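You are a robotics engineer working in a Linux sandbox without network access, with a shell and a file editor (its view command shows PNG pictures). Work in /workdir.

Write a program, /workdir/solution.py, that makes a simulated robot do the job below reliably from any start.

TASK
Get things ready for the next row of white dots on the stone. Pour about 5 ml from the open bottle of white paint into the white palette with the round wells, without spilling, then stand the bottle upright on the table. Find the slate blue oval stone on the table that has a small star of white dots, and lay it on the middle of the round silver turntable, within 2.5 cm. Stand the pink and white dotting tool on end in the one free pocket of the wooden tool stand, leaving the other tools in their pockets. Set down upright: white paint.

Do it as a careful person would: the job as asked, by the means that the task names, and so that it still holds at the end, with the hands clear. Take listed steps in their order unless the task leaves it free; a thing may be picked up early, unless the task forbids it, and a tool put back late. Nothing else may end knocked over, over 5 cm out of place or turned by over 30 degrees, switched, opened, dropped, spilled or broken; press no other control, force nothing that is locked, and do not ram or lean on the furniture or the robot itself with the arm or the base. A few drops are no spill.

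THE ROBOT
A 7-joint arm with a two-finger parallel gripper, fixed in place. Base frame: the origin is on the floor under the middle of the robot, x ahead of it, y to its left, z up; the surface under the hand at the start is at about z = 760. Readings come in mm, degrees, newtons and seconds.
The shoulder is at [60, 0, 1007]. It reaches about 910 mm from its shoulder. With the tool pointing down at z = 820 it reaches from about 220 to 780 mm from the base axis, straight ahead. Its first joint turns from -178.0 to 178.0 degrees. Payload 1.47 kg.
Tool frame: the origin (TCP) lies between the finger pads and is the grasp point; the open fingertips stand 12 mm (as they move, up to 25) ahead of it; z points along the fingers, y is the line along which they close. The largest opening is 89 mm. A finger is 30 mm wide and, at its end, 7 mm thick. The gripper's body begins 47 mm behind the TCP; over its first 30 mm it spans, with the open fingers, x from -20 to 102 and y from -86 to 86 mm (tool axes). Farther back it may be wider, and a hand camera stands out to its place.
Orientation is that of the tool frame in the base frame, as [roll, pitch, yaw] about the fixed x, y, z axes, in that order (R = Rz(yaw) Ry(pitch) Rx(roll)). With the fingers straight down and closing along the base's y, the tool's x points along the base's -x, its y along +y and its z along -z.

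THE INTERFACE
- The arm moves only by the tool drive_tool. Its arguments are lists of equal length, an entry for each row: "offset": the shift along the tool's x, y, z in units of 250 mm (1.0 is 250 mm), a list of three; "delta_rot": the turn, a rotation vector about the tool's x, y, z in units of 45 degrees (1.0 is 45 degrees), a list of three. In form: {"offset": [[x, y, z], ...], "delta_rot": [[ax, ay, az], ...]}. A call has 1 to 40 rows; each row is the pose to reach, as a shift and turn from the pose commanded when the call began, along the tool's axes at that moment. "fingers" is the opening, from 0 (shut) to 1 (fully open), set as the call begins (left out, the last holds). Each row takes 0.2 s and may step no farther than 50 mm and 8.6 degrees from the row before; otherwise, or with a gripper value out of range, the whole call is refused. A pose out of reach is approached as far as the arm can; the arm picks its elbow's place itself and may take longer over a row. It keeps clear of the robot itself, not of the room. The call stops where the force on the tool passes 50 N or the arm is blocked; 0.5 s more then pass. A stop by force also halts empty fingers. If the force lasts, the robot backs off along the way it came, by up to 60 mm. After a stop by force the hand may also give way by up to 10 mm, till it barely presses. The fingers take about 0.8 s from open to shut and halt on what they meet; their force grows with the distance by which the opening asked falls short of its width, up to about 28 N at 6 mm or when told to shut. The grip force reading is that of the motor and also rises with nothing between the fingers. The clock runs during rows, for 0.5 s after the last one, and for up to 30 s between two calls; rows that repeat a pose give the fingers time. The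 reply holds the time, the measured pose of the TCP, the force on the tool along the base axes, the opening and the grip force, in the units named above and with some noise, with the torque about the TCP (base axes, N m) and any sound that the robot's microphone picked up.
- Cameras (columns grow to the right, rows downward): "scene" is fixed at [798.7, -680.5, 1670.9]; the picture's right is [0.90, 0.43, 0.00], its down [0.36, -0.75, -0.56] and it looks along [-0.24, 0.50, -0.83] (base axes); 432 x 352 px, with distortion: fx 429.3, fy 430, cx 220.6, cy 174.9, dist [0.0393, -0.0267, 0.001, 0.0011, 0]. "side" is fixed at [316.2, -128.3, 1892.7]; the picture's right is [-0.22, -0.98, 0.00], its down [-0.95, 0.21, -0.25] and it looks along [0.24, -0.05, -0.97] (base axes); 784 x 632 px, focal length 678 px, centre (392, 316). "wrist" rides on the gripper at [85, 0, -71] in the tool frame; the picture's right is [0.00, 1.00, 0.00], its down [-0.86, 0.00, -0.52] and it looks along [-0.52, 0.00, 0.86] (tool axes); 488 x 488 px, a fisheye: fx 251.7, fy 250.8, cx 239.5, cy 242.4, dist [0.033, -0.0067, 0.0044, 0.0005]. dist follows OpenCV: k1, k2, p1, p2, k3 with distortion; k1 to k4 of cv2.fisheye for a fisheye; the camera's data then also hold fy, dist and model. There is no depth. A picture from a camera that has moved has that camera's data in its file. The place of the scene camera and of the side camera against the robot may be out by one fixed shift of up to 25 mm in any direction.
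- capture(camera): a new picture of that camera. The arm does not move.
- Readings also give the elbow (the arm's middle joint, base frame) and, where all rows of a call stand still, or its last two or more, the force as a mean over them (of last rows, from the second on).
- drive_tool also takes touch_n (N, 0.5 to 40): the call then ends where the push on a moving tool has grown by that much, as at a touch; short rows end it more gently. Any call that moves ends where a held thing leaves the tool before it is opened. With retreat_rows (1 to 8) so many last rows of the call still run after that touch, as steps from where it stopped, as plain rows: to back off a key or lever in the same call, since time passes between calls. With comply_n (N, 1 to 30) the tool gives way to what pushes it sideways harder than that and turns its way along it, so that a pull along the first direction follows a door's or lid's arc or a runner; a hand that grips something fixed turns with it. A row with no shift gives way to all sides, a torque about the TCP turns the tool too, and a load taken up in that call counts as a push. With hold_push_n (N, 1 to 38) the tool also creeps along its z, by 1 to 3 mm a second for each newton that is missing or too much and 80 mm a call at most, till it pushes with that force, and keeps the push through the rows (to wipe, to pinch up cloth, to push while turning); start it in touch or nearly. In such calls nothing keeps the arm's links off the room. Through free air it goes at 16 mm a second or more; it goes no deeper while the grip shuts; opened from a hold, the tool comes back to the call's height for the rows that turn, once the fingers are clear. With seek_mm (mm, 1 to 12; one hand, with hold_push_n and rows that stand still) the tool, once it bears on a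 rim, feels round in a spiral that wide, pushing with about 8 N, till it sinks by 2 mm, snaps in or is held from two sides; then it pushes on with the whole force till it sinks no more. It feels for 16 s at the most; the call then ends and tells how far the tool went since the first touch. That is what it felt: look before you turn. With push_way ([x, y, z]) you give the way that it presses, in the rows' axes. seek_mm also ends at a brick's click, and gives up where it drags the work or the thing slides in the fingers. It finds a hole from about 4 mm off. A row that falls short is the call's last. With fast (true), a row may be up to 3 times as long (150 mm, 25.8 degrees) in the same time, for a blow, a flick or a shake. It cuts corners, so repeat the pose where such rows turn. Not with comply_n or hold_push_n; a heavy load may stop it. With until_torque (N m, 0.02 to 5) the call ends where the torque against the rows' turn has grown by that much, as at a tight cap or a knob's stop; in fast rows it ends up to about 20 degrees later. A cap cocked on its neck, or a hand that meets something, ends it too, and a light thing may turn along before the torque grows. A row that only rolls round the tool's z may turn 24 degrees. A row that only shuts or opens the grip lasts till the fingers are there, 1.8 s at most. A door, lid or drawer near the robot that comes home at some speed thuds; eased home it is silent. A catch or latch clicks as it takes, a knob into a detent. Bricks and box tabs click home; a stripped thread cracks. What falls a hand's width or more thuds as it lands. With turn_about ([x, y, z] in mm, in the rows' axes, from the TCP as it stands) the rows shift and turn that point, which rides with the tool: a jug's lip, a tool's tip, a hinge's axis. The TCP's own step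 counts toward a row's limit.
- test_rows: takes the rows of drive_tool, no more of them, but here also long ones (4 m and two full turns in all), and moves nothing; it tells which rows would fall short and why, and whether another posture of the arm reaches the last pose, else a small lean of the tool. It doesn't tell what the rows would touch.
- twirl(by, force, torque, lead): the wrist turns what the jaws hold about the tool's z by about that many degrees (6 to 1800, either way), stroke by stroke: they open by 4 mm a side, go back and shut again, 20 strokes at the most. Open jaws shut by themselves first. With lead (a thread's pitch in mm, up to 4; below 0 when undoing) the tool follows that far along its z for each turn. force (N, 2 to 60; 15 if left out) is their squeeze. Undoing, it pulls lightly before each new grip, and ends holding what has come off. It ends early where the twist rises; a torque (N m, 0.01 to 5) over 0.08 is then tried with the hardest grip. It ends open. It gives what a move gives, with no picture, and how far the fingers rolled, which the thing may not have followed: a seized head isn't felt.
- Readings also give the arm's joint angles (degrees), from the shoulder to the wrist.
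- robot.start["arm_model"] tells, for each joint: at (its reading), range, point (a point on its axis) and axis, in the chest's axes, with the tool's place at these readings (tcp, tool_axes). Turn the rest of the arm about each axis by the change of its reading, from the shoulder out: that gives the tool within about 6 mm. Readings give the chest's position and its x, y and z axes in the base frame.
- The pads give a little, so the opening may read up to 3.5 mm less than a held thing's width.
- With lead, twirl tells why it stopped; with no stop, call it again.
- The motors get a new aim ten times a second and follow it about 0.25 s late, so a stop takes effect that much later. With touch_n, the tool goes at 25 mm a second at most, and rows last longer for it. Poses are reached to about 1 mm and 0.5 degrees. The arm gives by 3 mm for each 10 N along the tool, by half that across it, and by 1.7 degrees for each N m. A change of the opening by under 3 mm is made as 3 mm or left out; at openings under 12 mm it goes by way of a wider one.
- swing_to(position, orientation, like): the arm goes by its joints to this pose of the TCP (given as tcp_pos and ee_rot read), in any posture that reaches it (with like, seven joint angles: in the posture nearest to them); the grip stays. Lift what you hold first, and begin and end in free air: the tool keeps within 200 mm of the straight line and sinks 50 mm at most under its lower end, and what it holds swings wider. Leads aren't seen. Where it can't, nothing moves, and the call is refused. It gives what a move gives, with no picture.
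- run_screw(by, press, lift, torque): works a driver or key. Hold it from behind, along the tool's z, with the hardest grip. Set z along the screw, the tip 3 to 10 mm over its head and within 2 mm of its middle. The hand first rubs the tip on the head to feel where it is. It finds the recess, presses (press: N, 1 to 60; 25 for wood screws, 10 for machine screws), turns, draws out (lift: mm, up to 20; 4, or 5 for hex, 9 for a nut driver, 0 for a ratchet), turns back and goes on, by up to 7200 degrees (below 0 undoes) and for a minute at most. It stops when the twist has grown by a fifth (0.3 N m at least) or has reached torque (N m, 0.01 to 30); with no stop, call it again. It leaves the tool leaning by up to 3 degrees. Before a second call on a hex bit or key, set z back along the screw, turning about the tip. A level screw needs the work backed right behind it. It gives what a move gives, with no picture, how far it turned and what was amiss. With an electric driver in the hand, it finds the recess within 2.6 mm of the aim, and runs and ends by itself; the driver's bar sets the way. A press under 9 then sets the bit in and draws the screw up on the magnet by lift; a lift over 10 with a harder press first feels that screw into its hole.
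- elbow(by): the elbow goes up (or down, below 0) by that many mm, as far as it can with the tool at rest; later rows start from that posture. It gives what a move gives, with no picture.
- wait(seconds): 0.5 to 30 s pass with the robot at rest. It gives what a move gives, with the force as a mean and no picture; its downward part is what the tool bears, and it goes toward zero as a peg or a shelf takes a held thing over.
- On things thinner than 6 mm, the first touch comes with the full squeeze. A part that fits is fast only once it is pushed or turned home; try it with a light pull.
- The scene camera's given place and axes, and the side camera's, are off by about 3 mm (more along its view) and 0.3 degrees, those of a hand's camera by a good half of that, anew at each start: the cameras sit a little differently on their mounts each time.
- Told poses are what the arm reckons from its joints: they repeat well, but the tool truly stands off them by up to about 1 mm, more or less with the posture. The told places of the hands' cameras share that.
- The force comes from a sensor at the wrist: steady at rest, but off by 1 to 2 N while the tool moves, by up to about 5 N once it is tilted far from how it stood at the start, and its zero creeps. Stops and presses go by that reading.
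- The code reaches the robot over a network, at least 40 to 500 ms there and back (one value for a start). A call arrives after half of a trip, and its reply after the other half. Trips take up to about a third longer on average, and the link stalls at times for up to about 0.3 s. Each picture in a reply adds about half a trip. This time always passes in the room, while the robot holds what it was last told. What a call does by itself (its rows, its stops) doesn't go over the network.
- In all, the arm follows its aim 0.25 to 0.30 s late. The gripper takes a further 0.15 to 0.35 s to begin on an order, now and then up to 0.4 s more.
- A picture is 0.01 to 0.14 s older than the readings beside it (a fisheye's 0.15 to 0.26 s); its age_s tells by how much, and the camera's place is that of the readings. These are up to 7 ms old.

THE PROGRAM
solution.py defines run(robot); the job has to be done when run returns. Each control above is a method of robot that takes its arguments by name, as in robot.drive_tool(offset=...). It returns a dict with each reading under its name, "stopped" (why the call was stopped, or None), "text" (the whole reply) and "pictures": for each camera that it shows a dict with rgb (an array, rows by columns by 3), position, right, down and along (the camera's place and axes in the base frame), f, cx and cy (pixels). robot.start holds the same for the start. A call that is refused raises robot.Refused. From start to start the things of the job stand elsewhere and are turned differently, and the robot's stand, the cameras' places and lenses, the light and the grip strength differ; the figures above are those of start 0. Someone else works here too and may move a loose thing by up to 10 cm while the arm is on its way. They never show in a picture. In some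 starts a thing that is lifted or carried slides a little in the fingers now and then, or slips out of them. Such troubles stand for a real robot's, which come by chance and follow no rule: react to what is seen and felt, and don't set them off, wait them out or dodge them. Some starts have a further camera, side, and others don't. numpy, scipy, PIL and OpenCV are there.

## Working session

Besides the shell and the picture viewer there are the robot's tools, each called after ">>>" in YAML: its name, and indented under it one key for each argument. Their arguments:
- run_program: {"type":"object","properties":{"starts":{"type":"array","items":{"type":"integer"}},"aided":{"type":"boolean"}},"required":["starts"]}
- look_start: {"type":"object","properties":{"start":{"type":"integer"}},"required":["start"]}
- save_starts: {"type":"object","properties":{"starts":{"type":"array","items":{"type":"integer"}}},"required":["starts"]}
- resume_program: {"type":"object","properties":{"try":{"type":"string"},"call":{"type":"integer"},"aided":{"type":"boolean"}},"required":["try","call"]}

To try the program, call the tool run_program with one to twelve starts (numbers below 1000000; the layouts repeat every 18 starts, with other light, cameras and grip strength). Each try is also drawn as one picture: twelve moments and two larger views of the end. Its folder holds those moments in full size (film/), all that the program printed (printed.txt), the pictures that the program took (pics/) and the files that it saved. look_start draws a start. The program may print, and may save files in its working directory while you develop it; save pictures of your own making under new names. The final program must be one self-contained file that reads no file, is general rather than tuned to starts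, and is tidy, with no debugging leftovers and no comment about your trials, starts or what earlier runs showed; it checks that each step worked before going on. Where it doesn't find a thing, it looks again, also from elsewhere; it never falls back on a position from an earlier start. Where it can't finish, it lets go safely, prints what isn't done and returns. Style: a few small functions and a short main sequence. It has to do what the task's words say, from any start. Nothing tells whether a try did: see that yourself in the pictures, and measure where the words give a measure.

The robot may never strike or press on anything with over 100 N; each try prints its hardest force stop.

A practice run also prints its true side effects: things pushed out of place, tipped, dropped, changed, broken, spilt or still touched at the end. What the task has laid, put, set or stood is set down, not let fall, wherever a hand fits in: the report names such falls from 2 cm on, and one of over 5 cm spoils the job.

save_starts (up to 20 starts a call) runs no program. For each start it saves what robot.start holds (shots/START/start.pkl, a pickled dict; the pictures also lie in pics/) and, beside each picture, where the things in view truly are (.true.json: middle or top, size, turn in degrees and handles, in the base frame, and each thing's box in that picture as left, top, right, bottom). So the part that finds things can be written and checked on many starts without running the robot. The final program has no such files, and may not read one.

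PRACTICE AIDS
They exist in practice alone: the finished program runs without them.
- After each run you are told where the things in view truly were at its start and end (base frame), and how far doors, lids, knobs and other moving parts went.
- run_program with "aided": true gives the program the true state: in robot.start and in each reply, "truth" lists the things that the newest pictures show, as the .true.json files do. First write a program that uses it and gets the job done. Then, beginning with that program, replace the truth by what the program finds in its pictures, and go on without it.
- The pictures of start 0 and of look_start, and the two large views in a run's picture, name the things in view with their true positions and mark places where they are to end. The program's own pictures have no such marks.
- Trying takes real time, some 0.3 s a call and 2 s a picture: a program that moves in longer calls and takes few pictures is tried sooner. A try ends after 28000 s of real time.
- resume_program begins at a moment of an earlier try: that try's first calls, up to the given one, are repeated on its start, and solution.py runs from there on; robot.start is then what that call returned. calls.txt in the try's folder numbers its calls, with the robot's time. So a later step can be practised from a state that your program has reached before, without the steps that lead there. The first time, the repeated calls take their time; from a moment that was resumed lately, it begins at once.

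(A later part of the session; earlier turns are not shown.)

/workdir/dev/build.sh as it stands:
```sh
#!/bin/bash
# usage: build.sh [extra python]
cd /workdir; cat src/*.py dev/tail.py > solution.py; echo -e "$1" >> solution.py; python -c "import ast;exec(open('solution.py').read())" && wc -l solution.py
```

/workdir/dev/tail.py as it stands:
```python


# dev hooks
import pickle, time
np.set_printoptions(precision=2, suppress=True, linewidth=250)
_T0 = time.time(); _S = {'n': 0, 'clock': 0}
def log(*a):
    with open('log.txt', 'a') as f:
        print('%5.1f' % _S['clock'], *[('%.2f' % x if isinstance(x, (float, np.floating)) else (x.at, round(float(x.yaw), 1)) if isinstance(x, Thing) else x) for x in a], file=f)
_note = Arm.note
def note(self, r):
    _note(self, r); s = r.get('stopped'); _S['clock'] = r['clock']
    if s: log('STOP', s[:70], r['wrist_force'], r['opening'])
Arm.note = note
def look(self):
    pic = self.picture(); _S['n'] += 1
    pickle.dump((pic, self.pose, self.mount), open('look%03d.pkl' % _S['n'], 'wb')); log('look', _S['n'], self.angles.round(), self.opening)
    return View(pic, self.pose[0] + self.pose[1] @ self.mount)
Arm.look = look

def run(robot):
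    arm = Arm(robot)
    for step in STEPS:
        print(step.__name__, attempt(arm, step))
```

>>> run_program:
  starts: [1086,1087,1088,1089,1091,1092,1093,1094,1095,1096,1097,1098]

```text
start 1086: the program ran to its end; ended at 303 s after 163 calls; force stops 0; side effects: none; picture: runs/058_start1086/film.png
truly, at the start (base frame, mm): white paint bottle middle [238.0, 85.0, 810.0], turned 101.0 degrees; paint palette middle [752.0, 202.0, 767.0], turned -69.0 degrees; craft table top [620.0, 100.0, 760.0], turned -90.0 degrees; slate blue oval stone middle [517.0, 194.0, 770.0], turned -87.0 degrees; turntable top top [580.0, -170.0, 793.0], turned -90.0 degrees; pink and white dotting tool middle [703.0, 44.0, 766.0], turned 4.0 degrees; free tool stand pocket top [862.0, -8.0, 768.0], turned -90.0 degrees; turntable plate middle [580.0, -170.0, 788.0], turned to -0.0 degrees (shut 0.0, open 360.0); black round stone middle [550.0, -330.0, 770.0], turned -82.0 degrees; painting turntable middle [580.0, -170.0, 770.0], turned -90.0 degrees; teal oval stone middle [545.0, -430.0, 769.0], turned -10.0 degrees; varnish brush middle [625.0, -400.0, 765.0], turned 91.0 degrees; right table drawer middle [419.0, -280.0, 659.0], slid to 0.0 (shut 0.0, open 320.0); cotton swab middle [641.0, -85.0, 762.0], turned -100.0 degrees; cotton swab middle [663.0, -85.0, 762.0], turned -93.0 degrees
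truly, at the end (base frame, mm): white paint bottle middle [238.0, 84.0, 810.0], turned 100.0 degrees; paint palette middle [752.0, 202.0, 767.0], turned -69.0 degrees; craft table top [620.0, 100.0, 760.0], turned -90.0 degrees; slate blue oval stone middle [579.0, -170.0, 802.0], turned -108.0 degrees; turntable top top [580.0, -170.0, 793.0], turned -89.0 degrees; pink and white dotting tool middle [863.0, -11.0, 836.0], turned -57.0 degrees; free tool stand pocket top [862.0, -9.0, 768.0], turned -90.0 degrees; paper towel middle [639.0, 111.0, 760.0], its own corners [[507.0, 259.0, 760.0], [491.0, -20.0, 760.0], [770.0, -37.0, 760.0], [786.0, 243.0, 760.0]], 100% lying open; turntable plate middle [580.0, -170.0, 788.0], turned to 0.6 degrees (shut 0.0, open 360.0); cotton swab middle [641.0, -85.0, 762.0], turned -100.0 degrees; work lamp head middle [860.0, 147.0, 1171.0], turned to -0.0 degrees (shut -40.0, open 40.0); cotton swab middle [663.0, -85.0, 762.0], turned -93.0 degrees; painting turntable middle [580.0, -170.0, 770.0], turned -90.0 degrees; paint bottle cap middle [410.0, 350.0, 767.0], turned -90.0 degrees; cotton swab middle [685.0, -85.0, 762.0], turned -86.0 degrees
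truly, parts that move: turntable plate turns from 0 (shut) to 360 (open) degrees: -0 at the start, -0 to 0.7 on the way, 0.6 at the end; right table drawer slides from 0 (shut) to 320 (open) mm: 0 at the start, 0 to 0 on the way, 0 at the end; work lamp head turns from -40 (shut) to 40 (open) degrees: -0 at the start, -0 to -0 on the way, -0 at the end

start 1087: the program ran to its end; ended at 294 s after 142 calls; force stops 0; side effects: none; picture: runs/058_start1087/film.png
truly, at the start (base frame, mm): white paint bottle middle [434.0, 166.0, 810.0], turned 71.0 degrees; paint palette middle [618.0, 272.0, 767.0], turned 49.0 degrees; craft table top [620.0, 150.0, 760.0], turned -90.0 degrees; slate blue oval stone middle [766.0, 263.0, 770.0], turned -87.0 degrees; turntable top top [580.0, -120.0, 793.0], turned -90.0 degrees; pink and white dotting tool middle [703.0, 94.0, 766.0], turned 4.0 degrees; free tool stand pocket top [862.0, 42.0, 768.0], turned -90.0 degrees; turntable plate middle [580.0, -120.0, 788.0], turned to -0.0 degrees (shut 0.0, open 360.0); painting turntable middle [580.0, -120.0, 770.0], turned -90.0 degrees; black round stone middle [550.0, -280.0, 770.0], turned -82.0 degrees; cotton swab middle [641.0, -35.0, 762.0], turned -100.0 degrees; cotton swab middle [663.0, -35.0, 762.0], turned -93.0 degrees; cotton swab middle [685.0, -35.0, 762.0], turned -86.0 degrees; teal oval stone middle [545.0, -380.0, 769.0], turned -10.0 degrees; varnish brush middle [625.0, -350.0, 765.0], turned 91.0 degrees; right table drawer middle [419.0, -230.0, 659.0], slid to 0.0 (shut 0.0, open 320.0)
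truly, at the end (base frame, mm): white paint bottle middle [434.0, 167.0, 810.0], turned 80.0 degrees; paint palette middle [618.0, 272.0, 767.0], turned 49.0 degrees; craft table top [620.0, 150.0, 760.0], turned -90.0 degrees; slate blue oval stone middle [588.0, -124.0, 802.0], turned -125.0 degrees; turntable top top [580.0, -120.0, 793.0], turned -89.0 degrees; pink and white dotting tool middle [864.0, 42.0, 836.0], turned -15.0 degrees; free tool stand pocket top [862.0, 42.0, 768.0], turned -90.0 degrees; turntable plate middle [580.0, -120.0, 788.0], turned to 1.0 degrees (shut 0.0, open 360.0); paper towel middle [638.0, 162.0, 760.0], its own corners [[507.0, 311.0, 760.0], [489.0, 31.0, 760.0], [768.0, 13.0, 760.0], [787.0, 292.0, 760.0]], 100% lying open; cotton swab middle [641.0, -35.0, 762.0], turned -100.0 degrees; painting turntable middle [580.0, -120.0, 770.0], turned -90.0 degrees; cotton swab middle [663.0, -35.0, 762.0], turned -93.0 degrees; cotton swab middle [685.0, -35.0, 762.0], turned -86.0 degrees; work lamp head middle [860.0, 197.0, 1171.0], turned to -0.0 degrees (shut -40.0, open 40.0)
truly, parts that move: turntable plate turns from 0 (shut) to 360 (open) degrees: -0 at the start, -0.2 to 1 on the way, 1 at the end; right table drawer slides from 0 (shut) to 320 (open) mm: 0 at the start, 0 to 0 on the way, 0 at the end; work lamp head turns from -40 (shut) to 40 (open) degrees: -0 at the start, -0 to -0 on the way, -0 at the end; dial turns from 0 (shut) to 355 (open) degrees: 0 at the start, 0 to 0 on the way, 0 at the end

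start 1088: the program ran to its end; ended at 272 s after 151 calls; force stops 0; side effects: none; picture: runs/058_start1088/film.png
truly, at the start (base frame, mm): white paint bottle middle [431.0, 351.0, 810.0], turned -100.0 degrees; paint palette middle [724.0, 189.0, 767.0], turned 112.0 degrees; craft table top [620.0, 150.0, 760.0], turned -90.0 degrees; slate blue oval stone middle [527.0, 163.0, 770.0], turned -87.0 degrees; turntable top top [580.0, -120.0, 793.0], turned -90.0 degrees; pink and white dotting tool middle [703.0, 94.0, 766.0], turned 4.0 degrees; free tool stand pocket top [862.0, 42.0, 768.0], turned -90.0 degrees; paint bottle cap middle [410.0, 400.0, 767.0], turned -90.0 degrees; paper towel middle [638.0, 162.0, 760.0], its own corners [[507.0, 310.0, 760.0], [489.0, 31.0, 760.0], [769.0, 13.0, 760.0], [787.0, 293.0, 760.0]], 100% lying open; blue paint pot middle [610.0, 400.0, 774.0], turned -90.0 degrees; small mixing cup middle [545.0, 495.0, 780.0], turned -90.0 degrees; pink pot lid middle [650.0, 485.0, 784.0], turned -90.0 degrees; paint bottle cap middle [750.0, 440.0, 856.0], turned -105.0 degrees; pink paint pot middle [650.0, 485.0, 773.0], turned -90.0 degrees
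truly, at the end (base frame, mm): white paint bottle middle [431.0, 352.0, 810.0], turned -99.0 degrees; paint palette middle [724.0, 189.0, 767.0], turned 112.0 degrees; craft table top [620.0, 150.0, 760.0], turned -90.0 degrees; slate blue oval stone middle [580.0, -121.0, 802.0], turned -104.0 degrees; turntable top top [580.0, -120.0, 793.0], turned -90.0 degrees; pink and white dotting tool middle [864.0, 40.0, 836.0], turned -41.0 degrees; free tool stand pocket top [862.0, 42.0, 768.0], turned -90.0 degrees; turntable plate middle [580.0, -120.0, 788.0], turned to 0.0 degrees (shut 0.0, open 360.0); paper towel middle [638.0, 162.0, 760.0], its own corners [[507.0, 310.0, 760.0], [490.0, 31.0, 760.0], [769.0, 13.0, 760.0], [787.0, 293.0, 760.0]], 100% lying open; cotton swab middle [641.0, -35.0, 762.0], turned -100.0 degrees; cotton swab middle [663.0, -35.0, 762.0], turned -93.0 degrees; cotton swab middle [685.0, -35.0, 762.0], turned -86.0 degrees; work lamp head middle [860.0, 197.0, 1171.0], turned to -0.0 degrees (shut -40.0, open 40.0)
truly, parts that move: turntable plate turns from 0 (shut) to 360 (open) degrees: -0 at the start, -0 to 0.2 on the way, 0 at the end; work lamp head turns from -40 (shut) to 40 (open) degrees: -0 at the start, -0 to -0 on the way, -0 at the end

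start 1089: the program ran to its end; ended at 289 s after 153 calls; force stops 0; side effects: none; picture: runs/058_start1089/film.png
truly, at the start (base frame, mm): white paint bottle middle [461.0, 548.0, 810.0], turned 165.0 degrees; paint palette middle [542.0, 266.0, 767.0], turned -103.0 degrees; craft table top [620.0, 250.0, 760.0], turned -90.0 degrees; slate blue oval stone middle [521.0, 402.0, 769.0], turned -87.0 degrees; turntable top top [580.0, -20.0, 793.0], turned -90.0 degrees; pink and white dotting tool middle [703.0, 194.0, 766.0], turned 4.0 degrees; free tool stand pocket top [862.0, 142.0, 768.0], turned -90.0 degrees; paper towel middle [638.0, 262.0, 760.0], its own corners [[507.0, 410.0, 760.0], [490.0, 131.0, 760.0], [769.0, 113.0, 760.0], [787.0, 393.0, 760.0]], 100% lying open; turntable plate middle [580.0, -20.0, 788.0], turned to -0.0 degrees (shut 0.0, open 360.0); cotton swab middle [641.0, 65.0, 762.0], turned -100.0 degrees; painting turntable middle [580.0, -20.0, 770.0], turned -90.0 degrees; cotton swab middle [663.0, 65.0, 762.0], turned -93.0 degrees; paint bottle cap middle [410.0, 500.0, 767.0], turned -90.0 degrees; cotton swab middle [685.0, 65.0, 762.0], turned -86.0 degrees; blue paint pot middle [610.0, 500.0, 774.0], turned -90.0 degrees; rinsing water cup middle [750.0, 15.0, 798.0], turned -90.0 degrees
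truly, at the end (base frame, mm): white paint bottle middle [461.0, 548.0, 810.0], turned 165.0 degrees; paint palette middle [542.0, 266.0, 767.0], turned -103.0 degrees; craft table top [620.0, 250.0, 760.0], turned -90.0 degrees; slate blue oval stone middle [580.0, -20.0, 802.0], turned -92.0 degrees; turntable top top [580.0, -20.0, 793.0], turned -91.0 degrees; pink and white dotting tool middle [864.0, 140.0, 836.0], turned -56.0 degrees; free tool stand pocket top [862.0, 142.0, 768.0], turned -90.0 degrees; turntable plate middle [580.0, -20.0, 788.0], turned to -0.5 degrees (shut 0.0, open 360.0); cotton swab middle [641.0, 65.0, 762.0], turned -100.0 degrees; cotton swab middle [663.0, 65.0, 762.0], turned -93.0 degrees; cotton swab middle [685.0, 65.0, 762.0], turned -86.0 degrees; black round stone middle [550.0, -180.0, 770.0], turned -82.0 degrees; rinsing water cup middle [750.0, 15.0, 798.0], turned -90.0 degrees; paper towel middle [638.0, 262.0, 760.0], its own corners [[507.0, 410.0, 760.0], [489.0, 131.0, 760.0], [769.0, 113.0, 760.0], [787.0, 393.0, 760.0]], 100% lying open
truly, parts that move: turntable plate turns from 0 (shut) to 360 (open) degrees: -0 at the start, -0.7 to -0 on the way, -0.5 at the end

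start 1091: the program ran to its end; ended at 300 s after 140 calls; force stops 0; side effects: none; picture: runs/058_start1091/film.png
truly, at the start (base frame, mm): white paint bottle middle [428.0, 313.0, 810.0], turned -76.0 degrees; paint palette middle [576.0, 287.0, 767.0], turned -101.0 degrees; craft table top [620.0, 200.0, 760.0], turned -90.0 degrees; slate blue oval stone middle [780.0, 261.0, 769.0], turned -87.0 degrees; turntable top top [580.0, -70.0, 793.0], turned -90.0 degrees; pink and white dotting tool middle [703.0, 144.0, 766.0], turned 4.0 degrees; free tool stand pocket top [862.0, 92.0, 768.0], turned -90.0 degrees; turntable plate middle [580.0, -70.0, 788.0], turned to -0.0 degrees (shut 0.0, open 360.0); painting turntable middle [580.0, -70.0, 770.0], turned -90.0 degrees; black round stone middle [550.0, -230.0, 770.0], turned -82.0 degrees; cotton swab middle [641.0, 15.0, 762.0], turned -100.0 degrees; teal oval stone middle [545.0, -330.0, 769.0], turned -10.0 degrees; cotton swab middle [663.0, 15.0, 762.0], turned -93.0 degrees; varnish brush middle [625.0, -300.0, 765.0], turned 91.0 degrees; cotton swab middle [685.0, 15.0, 762.0], turned -86.0 degrees
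truly, at the end (base frame, mm): white paint bottle middle [429.0, 315.0, 810.0], turned -76.0 degrees; paint palette middle [576.0, 286.0, 767.0], turned -101.0 degrees; craft table top [620.0, 200.0, 760.0], turned -90.0 degrees; slate blue oval stone middle [590.0, -74.0, 802.0], turned -116.0 degrees; turntable top top [580.0, -70.0, 793.0], turned -89.0 degrees; pink and white dotting tool middle [864.0, 91.0, 836.0], turned -15.0 degrees; free tool stand pocket top [862.0, 92.0, 768.0], turned -90.0 degrees; turntable plate middle [580.0, -70.0, 788.0], turned to 0.8 degrees (shut 0.0, open 360.0); painting turntable middle [580.0, -70.0, 770.0], turned -90.0 degrees; cotton swab middle [641.0, 15.0, 762.0], turned -100.0 degrees; cotton swab middle [663.0, 15.0, 762.0], turned -93.0 degrees; paper towel middle [638.0, 212.0, 760.0], its own corners [[507.0, 361.0, 760.0], [489.0, 81.0, 760.0], [768.0, 62.0, 760.0], [787.0, 342.0, 760.0]], 100% lying open; cotton swab middle [685.0, 15.0, 762.0], turned -86.0 degrees; rinsing water cup middle [750.0, -35.0, 798.0], turned -90.0 degrees; work lamp head middle [860.0, 247.0, 1171.0], turned to -0.0 degrees (shut -40.0, open 40.0)
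truly, parts that move: turntable plate turns from 0 (shut) to 360 (open) degrees: -0 at the start, -0 to 0.8 on the way, 0.8 at the end; work lamp head turns from -40 (shut) to 40 (open) degrees: -0 at the start, -0 to -0 on the way, -0 at the end

start 1092: the program ran to its end; ended at 251 s after 126 calls; force stops 0; side effects: none; picture: runs/058_start1092/film.png
truly, at the start (base frame, mm): white paint bottle middle [292.0, 279.0, 810.0], turned 158.0 degrees; paint palette middle [670.0, 258.0, 767.0], turned -58.0 degrees; craft table top [620.0, 150.0, 760.0], turned -90.0 degrees; slate blue oval stone middle [511.0, 77.0, 770.0], turned -87.0 degrees; turntable top top [580.0, -120.0, 793.0], turned -90.0 degrees; pink and white dotting tool middle [703.0, 94.0, 766.0], turned 4.0 degrees; free tool stand pocket top [862.0, 42.0, 768.0], turned -90.0 degrees; turntable plate middle [580.0, -120.0, 788.0], turned to -0.0 degrees (shut 0.0, open 360.0); black round stone middle [550.0, -280.0, 770.0], turned -82.0 degrees; painting turntable middle [580.0, -120.0, 770.0], turned -90.0 degrees; teal oval stone middle [545.0, -380.0, 769.0], turned -10.0 degrees; varnish brush middle [625.0, -350.0, 765.0], turned 91.0 degrees; right table drawer middle [419.0, -230.0, 659.0], slid to 0.0 (shut 0.0, open 320.0); cotton swab middle [641.0, -35.0, 762.0], turned -100.0 degrees; cotton swab middle [663.0, -35.0, 762.0], turned -93.0 degrees; cotton swab middle [685.0, -35.0, 762.0], turned -86.0 degrees
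truly, at the end (base frame, mm): white paint bottle middle [292.0, 279.0, 810.0], turned 162.0 degrees; paint palette middle [670.0, 257.0, 767.0], turned -58.0 degrees; craft table top [620.0, 150.0, 760.0], turned -90.0 degrees; slate blue oval stone middle [578.0, -120.0, 802.0], turned -106.0 degrees; turntable top top [580.0, -120.0, 793.0], turned -90.0 degrees; pink and white dotting tool middle [864.0, 41.0, 836.0], turned -12.0 degrees; free tool stand pocket top [862.0, 42.0, 768.0], turned -90.0 degrees; turntable plate middle [580.0, -120.0, 788.0], turned to -0.1 degrees (shut 0.0, open 360.0); paper towel middle [638.0, 161.0, 760.0], its own corners [[507.0, 310.0, 760.0], [489.0, 31.0, 760.0], [769.0, 13.0, 760.0], [787.0, 292.0, 760.0]], 100% lying open; cotton swab middle [641.0, -35.0, 762.0], turned -100.0 degrees; painting turntable middle [580.0, -120.0, 770.0], turned -90.0 degrees; cotton swab middle [663.0, -35.0, 762.0], turned -93.0 degrees; cotton swab middle [685.0, -35.0, 762.0], turned -86.0 degrees; work lamp head middle [860.0, 197.0, 1171.0], turned to -0.0 degrees (shut -40.0, open 40.0)
truly, parts that move: turntable plate turns from 0 (shut) to 360 (open) degrees: -0 at the start, -0.1 to -0 on the way, -0.1 at the end; right table drawer slides from 0 (shut) to 320 (open) mm: 0 at the start, 0 to 0 on the way, 0 at the end; work lamp head turns from -40 (shut) to 40 (open) degrees: -0 at the start, -0 to -0 on the way, -0 at the end

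start 1093: the program ran to its end; ended at 260 s after 151 calls; force stops 0; side effects: none; picture: runs/058_start1093/film.png
truly, at the start (base frame, mm): white paint bottle middle [266.0, 280.0, 810.0], turned -39.0 degrees; paint palette middle [620.0, 328.0, 767.0], turned -61.0 degrees; craft table top [620.0, 200.0, 760.0], turned -90.0 degrees; slate blue oval stone middle [528.0, 116.0, 770.0], turned -87.0 degrees; turntable top top [580.0, -70.0, 793.0], turned -90.0 degrees; pink and white dotting tool middle [703.0, 144.0, 766.0], turned 4.0 degrees; free tool stand pocket top [862.0, 92.0, 768.0], turned -90.0 degrees; turntable plate middle [580.0, -70.0, 788.0], turned to -0.0 degrees (shut 0.0, open 360.0); painting turntable middle [580.0, -70.0, 770.0], turned -90.0 degrees; black round stone middle [550.0, -230.0, 770.0], turned -82.0 degrees; cotton swab middle [641.0, 15.0, 762.0], turned -100.0 degrees; cotton swab middle [663.0, 15.0, 762.0], turned -93.0 degrees; cotton swab middle [685.0, 15.0, 762.0], turned -86.0 degrees; right table drawer middle [419.0, -180.0, 659.0], slid to 0.0 (shut 0.0, open 320.0); teal oval stone middle [545.0, -330.0, 769.0], turned -10.0 degrees; rinsing water cup middle [750.0, -35.0, 798.0], turned -90.0 degrees
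truly, at the end (base frame, mm): white paint bottle middle [266.0, 280.0, 810.0], turned -40.0 degrees; paint palette middle [620.0, 328.0, 767.0], turned -61.0 degrees; craft table top [620.0, 200.0, 760.0], turned -90.0 degrees; slate blue oval stone middle [580.0, -71.0, 802.0], turned -99.0 degrees; turntable top top [580.0, -70.0, 793.0], turned -91.0 degrees; pink and white dotting tool middle [865.0, 90.0, 836.0], turned -27.0 degrees; free tool stand pocket top [862.0, 92.0, 768.0], turned -90.0 degrees; turntable plate middle [580.0, -70.0, 788.0], turned to -0.7 degrees (shut 0.0, open 360.0); painting turntable middle [580.0, -70.0, 770.0], turned -90.0 degrees; cotton swab middle [641.0, 15.0, 762.0], turned -100.0 degrees; cotton swab middle [663.0, 15.0, 762.0], turned -93.0 degrees; paper towel middle [638.0, 212.0, 760.0], its own corners [[507.0, 360.0, 760.0], [491.0, 81.0, 764.0], [769.0, 63.0, 760.0], [786.0, 343.0, 760.0]], 100% lying open; cotton swab middle [685.0, 15.0, 762.0], turned -86.0 degrees; rinsing water cup middle [750.0, -35.0, 798.0], turned -90.0 degrees; work lamp head middle [860.0, 247.0, 1171.0], turned to -0.0 degrees (shut -40.0, open 40.0)
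truly, parts that move: turntable plate turns from 0 (shut) to 360 (open) degrees: -0 at the start, -0.7 to -0 on the way, -0.7 at the end; right table drawer slides from 0 (shut) to 320 (open) mm: 0 at the start, 0 to 0 on the way, 0 at the end; work lamp head turns from -40 (shut) to 40 (open) degrees: -0 at the start, -0 to -0 on the way, -0 at the end

start 1094: the program ran to its end; ended at 278 s after 149 calls; force stops 0; side effects: none; picture: runs/058_start1094/film.png
truly, at the start (base frame, mm): white paint bottle middle [360.0, 503.0, 810.0], turned -47.0 degrees; paint palette middle [579.0, 312.0, 767.0], turned -29.0 degrees; craft table top [670.0, 200.0, 760.0], turned -90.0 degrees; slate blue oval stone middle [727.0, 267.0, 770.0], turned -87.0 degrees; turntable top top [630.0, -70.0, 793.0], turned -90.0 degrees; pink and white dotting tool middle [753.0, 144.0, 766.0], turned 4.0 degrees; free tool stand pocket top [912.0, 92.0, 768.0], turned -90.0 degrees; black round stone middle [600.0, -230.0, 770.0], turned -82.0 degrees; turntable plate middle [630.0, -70.0, 788.0], turned to -0.0 degrees (shut 0.0, open 360.0); teal oval stone middle [595.0, -330.0, 769.0], turned -10.0 degrees; right table drawer middle [469.0, -180.0, 659.0], slid to 0.0 (shut 0.0, open 320.0); varnish brush middle [675.0, -300.0, 765.0], turned 91.0 degrees; cotton swab middle [691.0, 15.0, 762.0], turned -100.0 degrees; cotton swab middle [713.0, 15.0, 762.0], turned -93.0 degrees; cotton swab middle [735.0, 15.0, 762.0], turned -86.0 degrees; purple mandala stone middle [600.0, -455.0, 769.0], turned -100.0 degrees
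truly, at the end (base frame, mm): white paint bottle middle [358.0, 504.0, 810.0], turned -46.0 degrees; paint palette middle [579.0, 312.0, 767.0], turned -29.0 degrees; craft table top [670.0, 200.0, 760.0], turned -90.0 degrees; slate blue oval stone middle [631.0, -71.0, 802.0], turned -97.0 degrees; turntable top top [630.0, -70.0, 793.0], turned -90.0 degrees; pink and white dotting tool middle [915.0, 92.0, 836.0], turned -9.0 degrees; free tool stand pocket top [912.0, 92.0, 768.0], turned -90.0 degrees; turntable plate middle [630.0, -70.0, 788.0], turned to 0.2 degrees (shut 0.0, open 360.0); cotton swab middle [691.0, 15.0, 762.0], turned -100.0 degrees; cotton swab middle [713.0, 15.0, 762.0], turned -93.0 degrees; paper towel middle [688.0, 212.0, 760.0], its own corners [[557.0, 360.0, 760.0], [540.0, 81.0, 760.0], [819.0, 63.0, 760.0], [837.0, 343.0, 760.0]], 100% lying open; cotton swab middle [735.0, 15.0, 762.0], turned -86.0 degrees
truly, parts that move: turntable plate turns from 0 (shut) to 360 (open) degrees: -0 at the start, -0 to 0.2 on the way, 0.2 at the end; right table drawer slides from 0 (shut) to 320 (open) mm: 0 at the start, 0 to 0 on the way, 0 at the end; left table drawer slides from 0 (shut) to 320 (open) mm: 0 at the start, 0 to 0 on the way, 0 at the end

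start 1095: the program ran to its end; ended at 325 s after 155 calls; force stops 0; side effects: none; picture: runs/058_start1095/film.png
truly, at the start (base frame, mm): white paint bottle middle [432.0, 476.0, 810.0], turned -111.0 degrees; paint palette middle [777.0, 274.0, 767.0], turned -97.0 degrees; craft table top [620.0, 150.0, 760.0], turned -90.0 degrees; slate blue oval stone middle [571.0, 194.0, 770.0], turned -87.0 degrees; turntable top top [580.0, -120.0, 793.0], turned -90.0 degrees; pink and white dotting tool middle [703.0, 94.0, 766.0], turned 4.0 degrees; free tool stand pocket top [862.0, 42.0, 768.0], turned -90.0 degrees; black round stone middle [550.0, -280.0, 770.0], turned -82.0 degrees; turntable plate middle [580.0, -120.0, 788.0], turned to -0.0 degrees (shut 0.0, open 360.0); teal oval stone middle [545.0, -380.0, 769.0], turned -10.0 degrees; painting turntable middle [580.0, -120.0, 770.0], turned -90.0 degrees; varnish brush middle [625.0, -350.0, 765.0], turned 91.0 degrees; right table drawer middle [419.0, -230.0, 659.0], slid to 0.0 (shut 0.0, open 320.0); purple mandala stone middle [550.0, -505.0, 769.0], turned -100.0 degrees; cotton swab middle [641.0, -35.0, 762.0], turned -100.0 degrees; cotton swab middle [663.0, -35.0, 762.0], turned -93.0 degrees
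truly, at the end (base frame, mm): white paint bottle middle [433.0, 477.0, 810.0], turned -99.0 degrees; paint palette middle [777.0, 274.0, 767.0], turned -97.0 degrees; craft table top [620.0, 150.0, 760.0], turned -90.0 degrees; slate blue oval stone middle [580.0, -120.0, 802.0], turned -102.0 degrees; turntable top top [580.0, -120.0, 793.0], turned -89.0 degrees; pink and white dotting tool middle [864.0, 40.0, 836.0], turned -58.0 degrees; free tool stand pocket top [862.0, 42.0, 768.0], turned -90.0 degrees; turntable plate middle [580.0, -120.0, 788.0], turned to 1.1 degrees (shut 0.0, open 360.0); paper towel middle [638.0, 162.0, 760.0], its own corners [[507.0, 310.0, 760.0], [489.0, 32.0, 760.0], [769.0, 13.0, 760.0], [787.0, 293.0, 760.0]], 100% lying open; cotton swab middle [641.0, -35.0, 762.0], turned -100.0 degrees; painting turntable middle [580.0, -120.0, 770.0], turned -90.0 degrees; cotton swab middle [663.0, -35.0, 762.0], turned -93.0 degrees; cotton swab middle [685.0, -35.0, 762.0], turned -86.0 degrees; work lamp head middle [860.0, 197.0, 1171.0], turned to -0.0 degrees (shut -40.0, open 40.0)
truly, parts that move: turntable plate turns from 0 (shut) to 360 (open) degrees: -0 at the start, -0.8 to 1.1 on the way, 1.1 at the end; right table drawer slides from 0 (shut) to 320 (open) mm: 0 at the start, 0 to 0 on the way, 0 at the end; work lamp head turns from -40 (shut) to 40 (open) degrees: -0 at the start, -0 to -0 on the way, -0 at the end; left table drawer slides from 0 (shut) to 320 (open) mm: 0 at the start, 0 to 0 on the way, 0 at the end; dial turns from 0 (shut) to 355 (open) degrees: 0 at the start, 0 to 0 on the way, 0 at the end

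start 1096: the program ran to its end; ended at 269 s after 151 calls; force stops 0; side effects: paint white was dropped, not set down; picture: runs/058_start1096/film.png
truly, at the start (base frame, mm): white paint bottle middle [346.0, 342.0, 810.0], turned -4.0 degrees; paint palette middle [745.0, 231.0, 767.0], turned -165.0 degrees; craft table top [670.0, 100.0, 760.0], turned -90.0 degrees; slate blue oval stone middle [608.0, 191.0, 770.0], turned -87.0 degrees; turntable top top [630.0, -170.0, 793.0], turned -90.0 degrees; pink and white dotting tool middle [753.0, 44.0, 766.0], turned 4.0 degrees; free tool stand pocket top [912.0, -8.0, 768.0], turned -90.0 degrees; paint bottle cap middle [460.0, 350.0, 767.0], turned -90.0 degrees; blue paint pot middle [660.0, 350.0, 774.0], turned -90.0 degrees; small mixing cup middle [595.0, 445.0, 780.0], turned -90.0 degrees; paper towel middle [688.0, 112.0, 760.0], its own corners [[557.0, 260.0, 760.0], [539.0, -19.0, 760.0], [819.0, -37.0, 760.0], [837.0, 243.0, 760.0]], 100% lying open
truly, at the end (base frame, mm): white paint bottle middle [431.0, 64.0, 810.0], turned -113.0 degrees; paint palette middle [745.0, 231.0, 767.0], turned -165.0 degrees; craft table top [670.0, 100.0, 760.0], turned -90.0 degrees; slate blue oval stone middle [631.0, -170.0, 802.0], turned -107.0 degrees; turntable top top [630.0, -170.0, 793.0], turned -91.0 degrees; pink and white dotting tool middle [914.0, -10.0, 836.0], turned -40.0 degrees; free tool stand pocket top [912.0, -8.0, 768.0], turned -90.0 degrees; paper towel middle [688.0, 112.0, 760.0], its own corners [[557.0, 261.0, 760.0], [539.0, -18.0, 760.0], [818.0, -37.0, 760.0], [837.0, 242.0, 760.0]], 100% lying open; turntable plate middle [630.0, -170.0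, 788.0], turned to -0.7 degrees (shut 0.0, open 360.0); paint bottle cap middle [460.0, 350.0, 767.0], turned -90.0 degrees; cotton swab middle [691.0, -85.0, 762.0], turned -100.0 degrees
truly, parts that move: turntable plate turns from 0 (shut) to 360 (open) degrees: -0 at the start, -0.7 to -0 on the way, -0.7 at the end; work lamp head turns from -40 (shut) to 40 (open) degrees: -0 at the start, -0 to -0 on the way, -0 at the end
Step broken off: the fingers have lost their hold.

start 1097: the program ran to its end; ended at 316 s after 169 calls; force stops 0; side effects: none; picture: runs/058_start1097/film.png
truly, at the start (base frame, mm): white paint bottle middle [279.0, 410.0, 810.0], turned -54.0 degrees; paint palette middle [760.0, 172.0, 767.0], turned 162.0 degrees; craft table top [620.0, 100.0, 760.0], turned -90.0 degrees; slate blue oval stone middle [742.0, -11.0, 770.0], turned -87.0 degrees; turntable top top [580.0, -170.0, 793.0], turned -90.0 degrees; pink and white dotting tool middle [703.0, 44.0, 766.0], turned 4.0 degrees; free tool stand pocket top [862.0, -8.0, 768.0], turned -90.0 degrees; turntable plate middle [580.0, -170.0, 788.0], turned to -0.0 degrees (shut 0.0, open 360.0); painting turntable middle [580.0, -170.0, 770.0], turned -90.0 degrees; black round stone middle [550.0, -330.0, 770.0], turned -82.0 degrees; cotton swab middle [641.0, -85.0, 762.0], turned -100.0 degrees; teal oval stone middle [545.0, -430.0, 769.0], turned -10.0 degrees; cotton swab middle [663.0, -85.0, 762.0], turned -93.0 degrees; varnish brush middle [625.0, -400.0, 765.0], turned 91.0 degrees; cotton swab middle [685.0, -85.0, 762.0], turned -86.0 degrees; rinsing water cup middle [750.0, -135.0, 798.0], turned -90.0 degrees
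truly, at the end (base frame, mm): white paint bottle middle [279.0, 412.0, 810.0], turned -54.0 degrees; paint palette middle [760.0, 172.0, 767.0], turned 161.0 degrees; craft table top [620.0, 100.0, 760.0], turned -90.0 degrees; slate blue oval stone middle [581.0, -170.0, 802.0], turned -108.0 degrees; turntable top top [580.0, -170.0, 793.0], turned -90.0 degrees; pink and white dotting tool middle [866.0, -10.0, 835.0], turned -18.0 degrees; free tool stand pocket top [862.0, -8.0, 768.0], turned -90.0 degrees; paper towel middle [638.0, 112.0, 760.0], its own corners [[507.0, 261.0, 760.0], [489.0, -18.0, 760.0], [768.0, -37.0, 760.0], [787.0, 243.0, 760.0]], 100% lying open; turntable plate middle [580.0, -170.0, 788.0], turned to 0.1 degrees (shut 0.0, open 360.0); cotton swab middle [641.0, -85.0, 762.0], turned -100.0 degrees; work lamp head middle [860.0, 147.0, 1171.0], turned to -0.0 degrees (shut -40.0, open 40.0); cotton swab middle [663.0, -85.0, 762.0], turned -93.0 degrees; painting turntable middle [580.0, -170.0, 770.0], turned -90.0 degrees; paint bottle cap middle [410.0, 350.0, 767.0], turned -90.0 degrees; cotton swab middle [685.0, -85.0, 762.0], turned -86.0 degrees
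truly, parts that move: turntable plate turns from 0 (shut) to 360 (open) degrees: -0 at the start, -0 to 0.1 on the way, 0.1 at the end; work lamp head turns from -40 (shut) to 40 (open) degrees: -0 at the start, -0 to -0 on the way, -0 at the end; left table drawer slides from 0 (shut) to 320 (open) mm: 0 at the start, 0 to 0 on the way, 0 at the end

start 1098: the program ran to its end; ended at 340 s after 172 calls; force stops 0; side effects: none; picture: runs/058_start1098/film.png
truly, at the start (base frame, mm): white paint bottle middle [279.0, 112.0, 810.0], turned 57.0 degrees; paint palette middle [766.0, -8.0, 766.0], turned 37.0 degrees; craft table top [620.0, -150.0, 760.0], turned -90.0 degrees; slate blue oval stone middle [622.0, -18.0, 770.0], turned -87.0 degrees; turntable top top [580.0, -420.0, 793.0], turned -90.0 degrees; pink and white dotting tool middle [703.0, -206.0, 766.0], turned 4.0 degrees; free tool stand pocket top [862.0, -258.0, 768.0], turned -90.0 degrees; paint bottle cap middle [410.0, 100.0, 767.0], turned -90.0 degrees; small mixing cup middle [545.0, 195.0, 780.0], turned -90.0 degrees; blue paint pot middle [610.0, 100.0, 774.0], turned -90.0 degrees; bare oval cement stone middle [550.0, 310.0, 769.0], turned -102.0 degrees; pink pot lid middle [650.0, 185.0, 784.0], turned -90.0 degrees; wooden stirring stick middle [603.0, 270.0, 761.0], turned -94.0 degrees; pink paint pot middle [650.0, 185.0, 773.0], turned -90.0 degrees; left table drawer middle [419.0, 230.0, 659.0], slid to 0.0 (shut 0.0, open 320.0); teal pot lid middle [665.0, 260.0, 784.0], turned -90.0 degrees
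truly, at the end (base frame, mm): white paint bottle middle [277.0, 114.0, 810.0], turned 43.0 degrees; paint palette middle [767.0, -8.0, 766.0], turned 37.0 degrees; craft table top [620.0, -150.0, 760.0], turned -90.0 degrees; slate blue oval stone middle [580.0, -421.0, 802.0], turned -129.0 degrees; turntable top top [580.0, -420.0, 793.0], turned -89.0 degrees; pink and white dotting tool middle [864.0, -259.0, 836.0], turned 3.0 degrees; free tool stand pocket top [862.0, -258.0, 768.0], turned -90.0 degrees; paint bottle cap middle [410.0, 100.0, 767.0], turned -90.0 degrees; small mixing cup middle [545.0, 195.0, 780.0], turned -90.0 degrees; blue paint pot middle [610.0, 100.0, 774.0], turned -90.0 degrees; pink pot lid middle [650.0, 185.0, 784.0], turned -90.0 degrees; paint bottle cap middle [750.0, 140.0, 856.0], turned -105.0 degrees; pink paint pot middle [650.0, 185.0, 773.0], turned -90.0 degrees; bare oval cement stone middle [550.0, 310.0, 769.0], turned -102.0 degrees; wooden stirring stick middle [603.0, 270.0, 761.0], turned -94.0 degrees; teal pot lid middle [665.0, 260.0, 784.0], turned -90.0 degrees
truly, parts that move: left table drawer slides from 0 (shut) to 320 (open) mm: 0 at the start, 0 to 0 on the way, 0 at the end; dial turns from 0 (shut) to 355 (open) degrees: 0 at the start, 0 to 0 on the way, 0 at the end; work lamp head turns from -40 (shut) to 40 (open) degrees: -0 at the start, -0 to -0 on the way, -0 at the end; turntable plate turns from 0 (shut) to 360 (open) degrees: -0 at the start, -0 to 0.8 on the way, 0.8 at the end; right table drawer slides from 0 (shut) to 320 (open) mm: 0 at the start, 0 to 0 on the way, 0 at the end; swab box lid turns from 0 (shut) to 115 (open) degrees: -0 at the start, -0 to -0 on the way, -0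 at the end
Step broken off: the fingers have lost their hold.
```

View /workdir/runs/058_start1096/film.png

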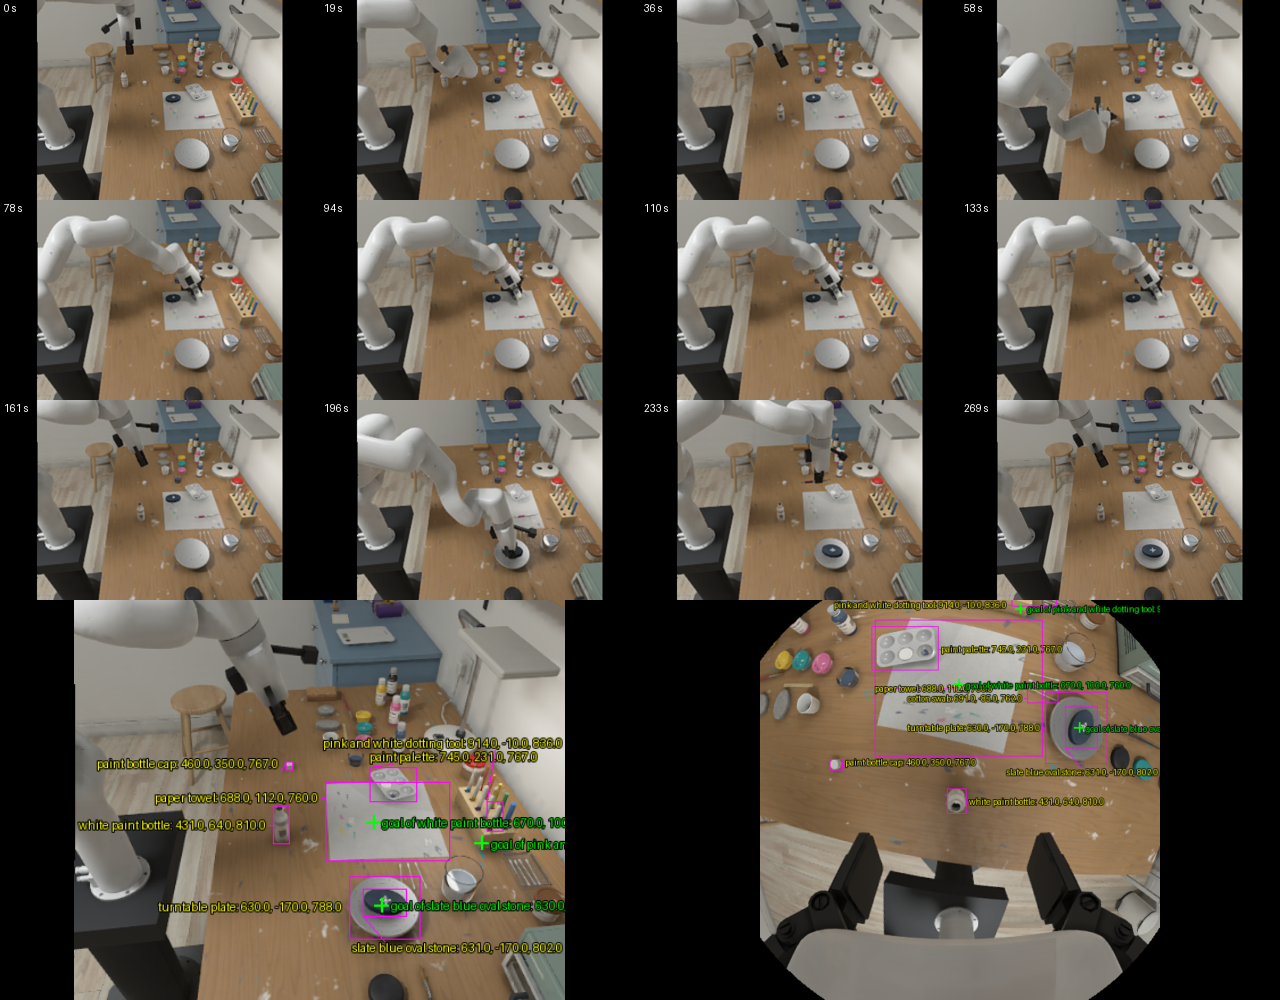

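```bash
cd /workdir; head -50 runs/058_start1096/calls.txt | tr '\n' ';'; echo; ls runs/058_start1096/pics | head -30 | tr '\n' ' '; cat runs/058_start1096/printed.txt; echo; python dev/wells.py 058
```

```text
1 3.7 s swing_to;2 4.8 s drive_tool;3 4.9 s capture;4 6.3 s drive_tool;5 6.4 s capture;6 10.0 s drive_tool;7 10.1 s capture;8 14.3 s drive_tool;9 14.4 s capture;10 19.4 s drive_tool;11 19.5 s capture;12 21.0 s drive_tool;13 24.7 s drive_tool;14 26.5 s drive_tool;15 28.1 s drive_tool;16 30.5 s drive_tool;17 34.1 s swing_to;18 36.2 s drive_tool;19 37.4 s drive_tool;20 37.6 s capture;21 41.1 s drive_tool;22 41.2 s capture;23 45.4 s drive_tool;24 45.5 s capture;25 50.4 s swing_to;26 52.5 s drive_tool;27 52.6 s capture;28 54.0 s drive_tool;29 57.7 s drive_tool;30 59.9 s drive_tool;31 61.7 s drive_tool;32 61.9 s capture;33 65.0 s drive_tool;34 65.2 s capture;35 67.6 s drive_tool;36 67.8 s capture;37 70.4 s drive_tool;38 70.5 s capture;39 72.2 s drive_tool;40 72.4 s capture;41 75.0 s drive_tool;42 75.1 s capture;43 77.8 s drive_tool;44 77.9 s capture;45 80.5 s drive_tool;46 80.6 s capture;47 83.2 s drive_tool;48 83.3 s capture;49 85.9 s drive_tool;50 86.0 s capture;
000_scene.json 000_scene.png 000_side.json 000_side.png 000_wrist.json 000_wrist.png 003_wrist.json 003_wrist.png 006_wrist.json 006_wrist.png 008_wrist.json 008_wrist.png 011_wrist.json 011_wrist.png 014_wrist.json 014_wrist.png 026_wrist.json 026_wrist.png 028_wrist.json 028_wrist.png 031_wrist.json 031_wrist.png 035_wrist.json 035_wrist.png 041_wrist.json 041_wrist.png 044_wrist.json 044_wrist.png 046_wrist.json 046_wrist.png Step broken off: the fingers have lost their hold.

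runs/058_start1086 32 [1.6, 2.0, 2.4, 3.2, 3.7, 4.0, 5.2, 5.8]
runs/058_start1087 28 [1.6, 2.4, 2.7, 3.3, 4.3, 4.5, 6.0, 6.7]
runs/058_start1088 34 [1.1, 2.1, 2.4, 2.9, 3.3, 4.2, 4.8, 7.0]
runs/058_start1089 31 [0.9, 1.3, 2.1, 2.4, 2.9, 3.7, 4.0, 4.7]
runs/058_start1091 28 [0.4, 0.6, 1.1, 1.7, 2.1, 2.9, 4.0, 4.5]
runs/058_start1092 21 [0.0, 1.7, 2.3, 2.6, 3.2, 4.0, 4.5, 4.2]
runs/058_start1093 32 [1.5, 2.0, 2.3, 2.7, 3.5, 3.5, 4.8, 5.2]
runs/058_start1094 30 [1.9, 2.3, 2.9, 3.2, 3.7, 3.7, 4.8, 5.2]
runs/058_start1095 29 [0.9, 1.8, 2.1, 2.0, 3.3, 4.0, 4.5, 4.8]
runs/058_start1096 26 [1.3, 2.1, 2.4, 3.0, 3.7, 4.3, 5.2, 4.2]
runs/058_start1097 34 [1.9, 0.0, 2.4, 3.2, 3.5, 3.5, 4.3, 4.2]
runs/058_start1098 34 [1.3, 2.3, 2.4, 2.9, 3.5, 4.3, 4.8, 5.2]
```

View /workdir/v/m.png

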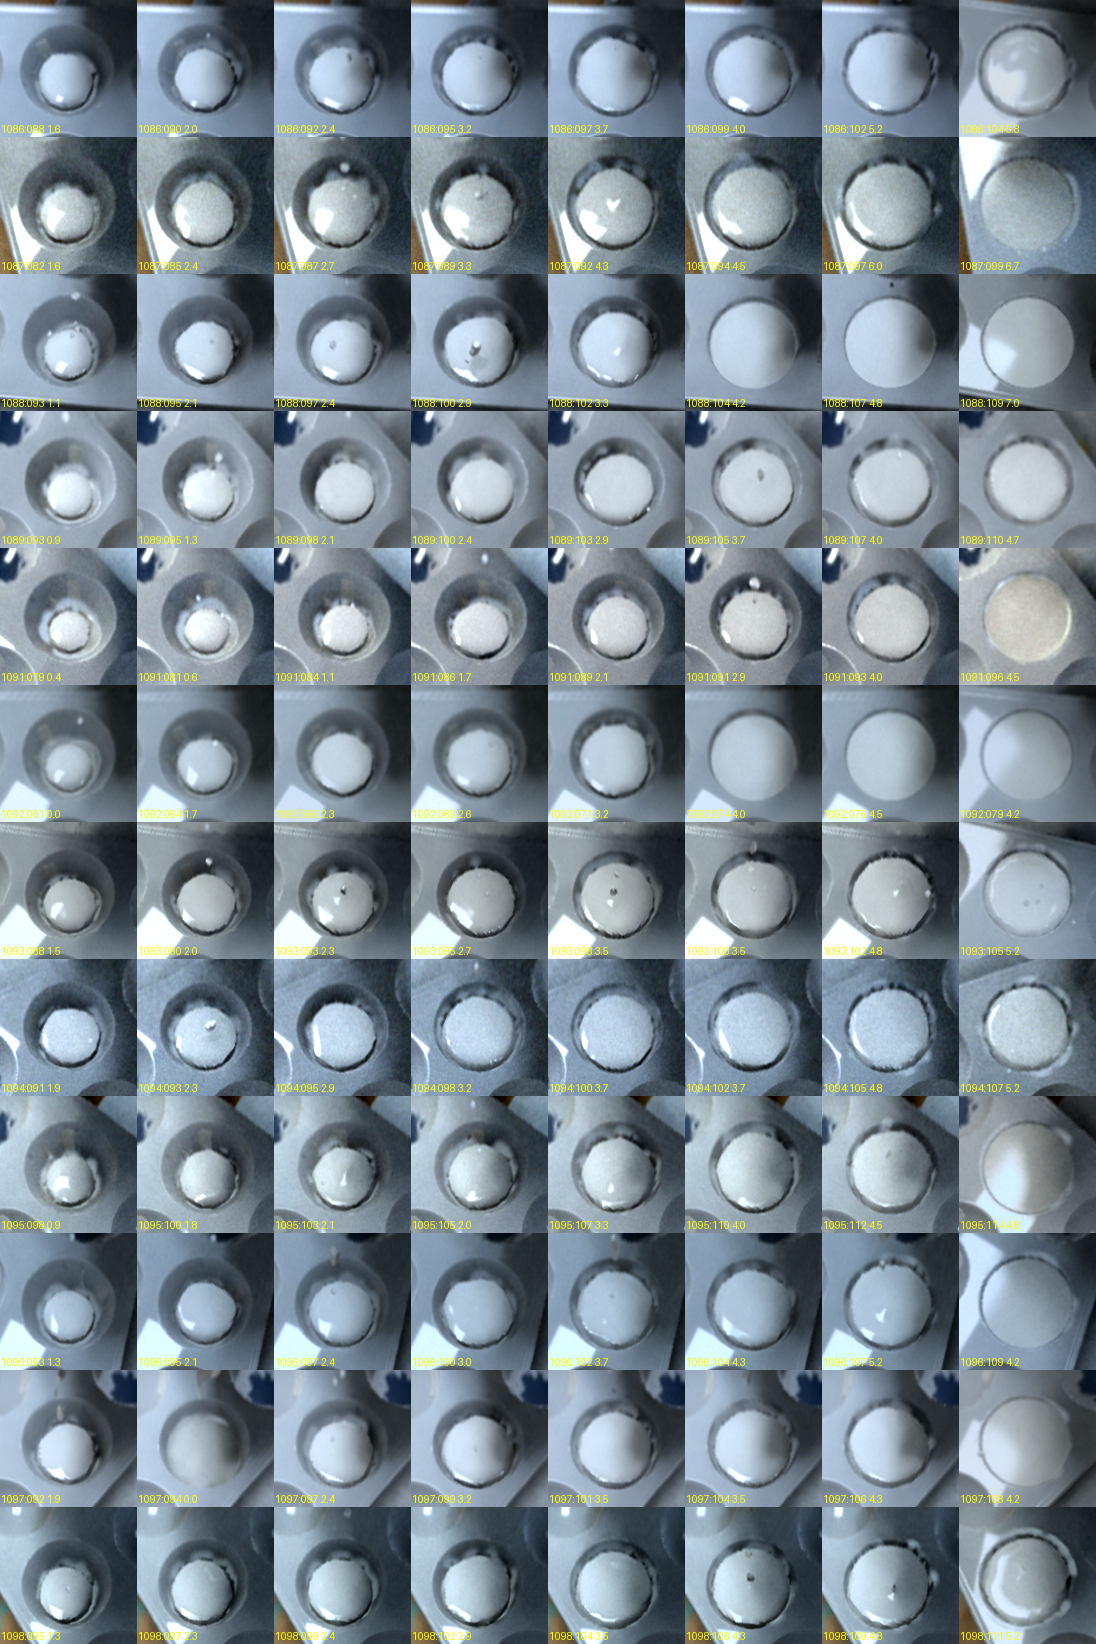

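```bash
cd /workdir; grep -l "lost their hold" runs/*/printed.txt; ls runs/058_start1096/film | head -30; head -60 runs/058_start1098/calls.txt | tr '\n' ';' | head -c 300; echo; grep -c . runs/058_start1098/calls.txt; grep -n swing runs/058_start1098/calls.txt
```

```text
runs/046_start1052/printed.txt
runs/052_start1078/printed.txt
runs/058_start1096/printed.txt
runs/058_start1098/printed.txt
00_0s.png
01_19s.png
02_36s.png
03_58s.png
04_78s.png
05_94s.png
06_110s.png
07_133s.png
08_161s.png
09_196s.png
10_233s.png
11_269s.png
1 3.7 s swing_to;2 5.0 s drive_tool;3 5.4 s capture;4 7.1 s drive_tool;5 7.5 s capture;6 11.5 s drive_tool;7 11.8 s capture;8 17.0 s drive_tool;9 17.3 s capture;10 22.0 s swing_to;11 24.3 s drive_tool;12 24.7 s capture;13 26.5 s drive_tool;14 30.4 s drive_tool;15 32.3 s drive_tool;16 34.3 s drive_to
172
1:1 3.7 s swing_to
10:10 22.0 s swing_to
98:98 178.9 s swing_to
118:118 217.8 s swing_to
142:142 267.7 s swing_to
161:161 306.1 s swing_to
171:171 337.6 s swing_to
```

```bash
cd /workdir; dev/build.sh "
def run(robot):
    print(robot.start['text'][:1500])
    for c in ('wrist','scene','side'):
        try: robot.capture(camera=c)
        except Exception as e: print(e)
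    r=robot.wait(seconds=1); print(r['text'][:600])
    robot.capture(camera='wrist')
"
```

```text
950 solution.py
```

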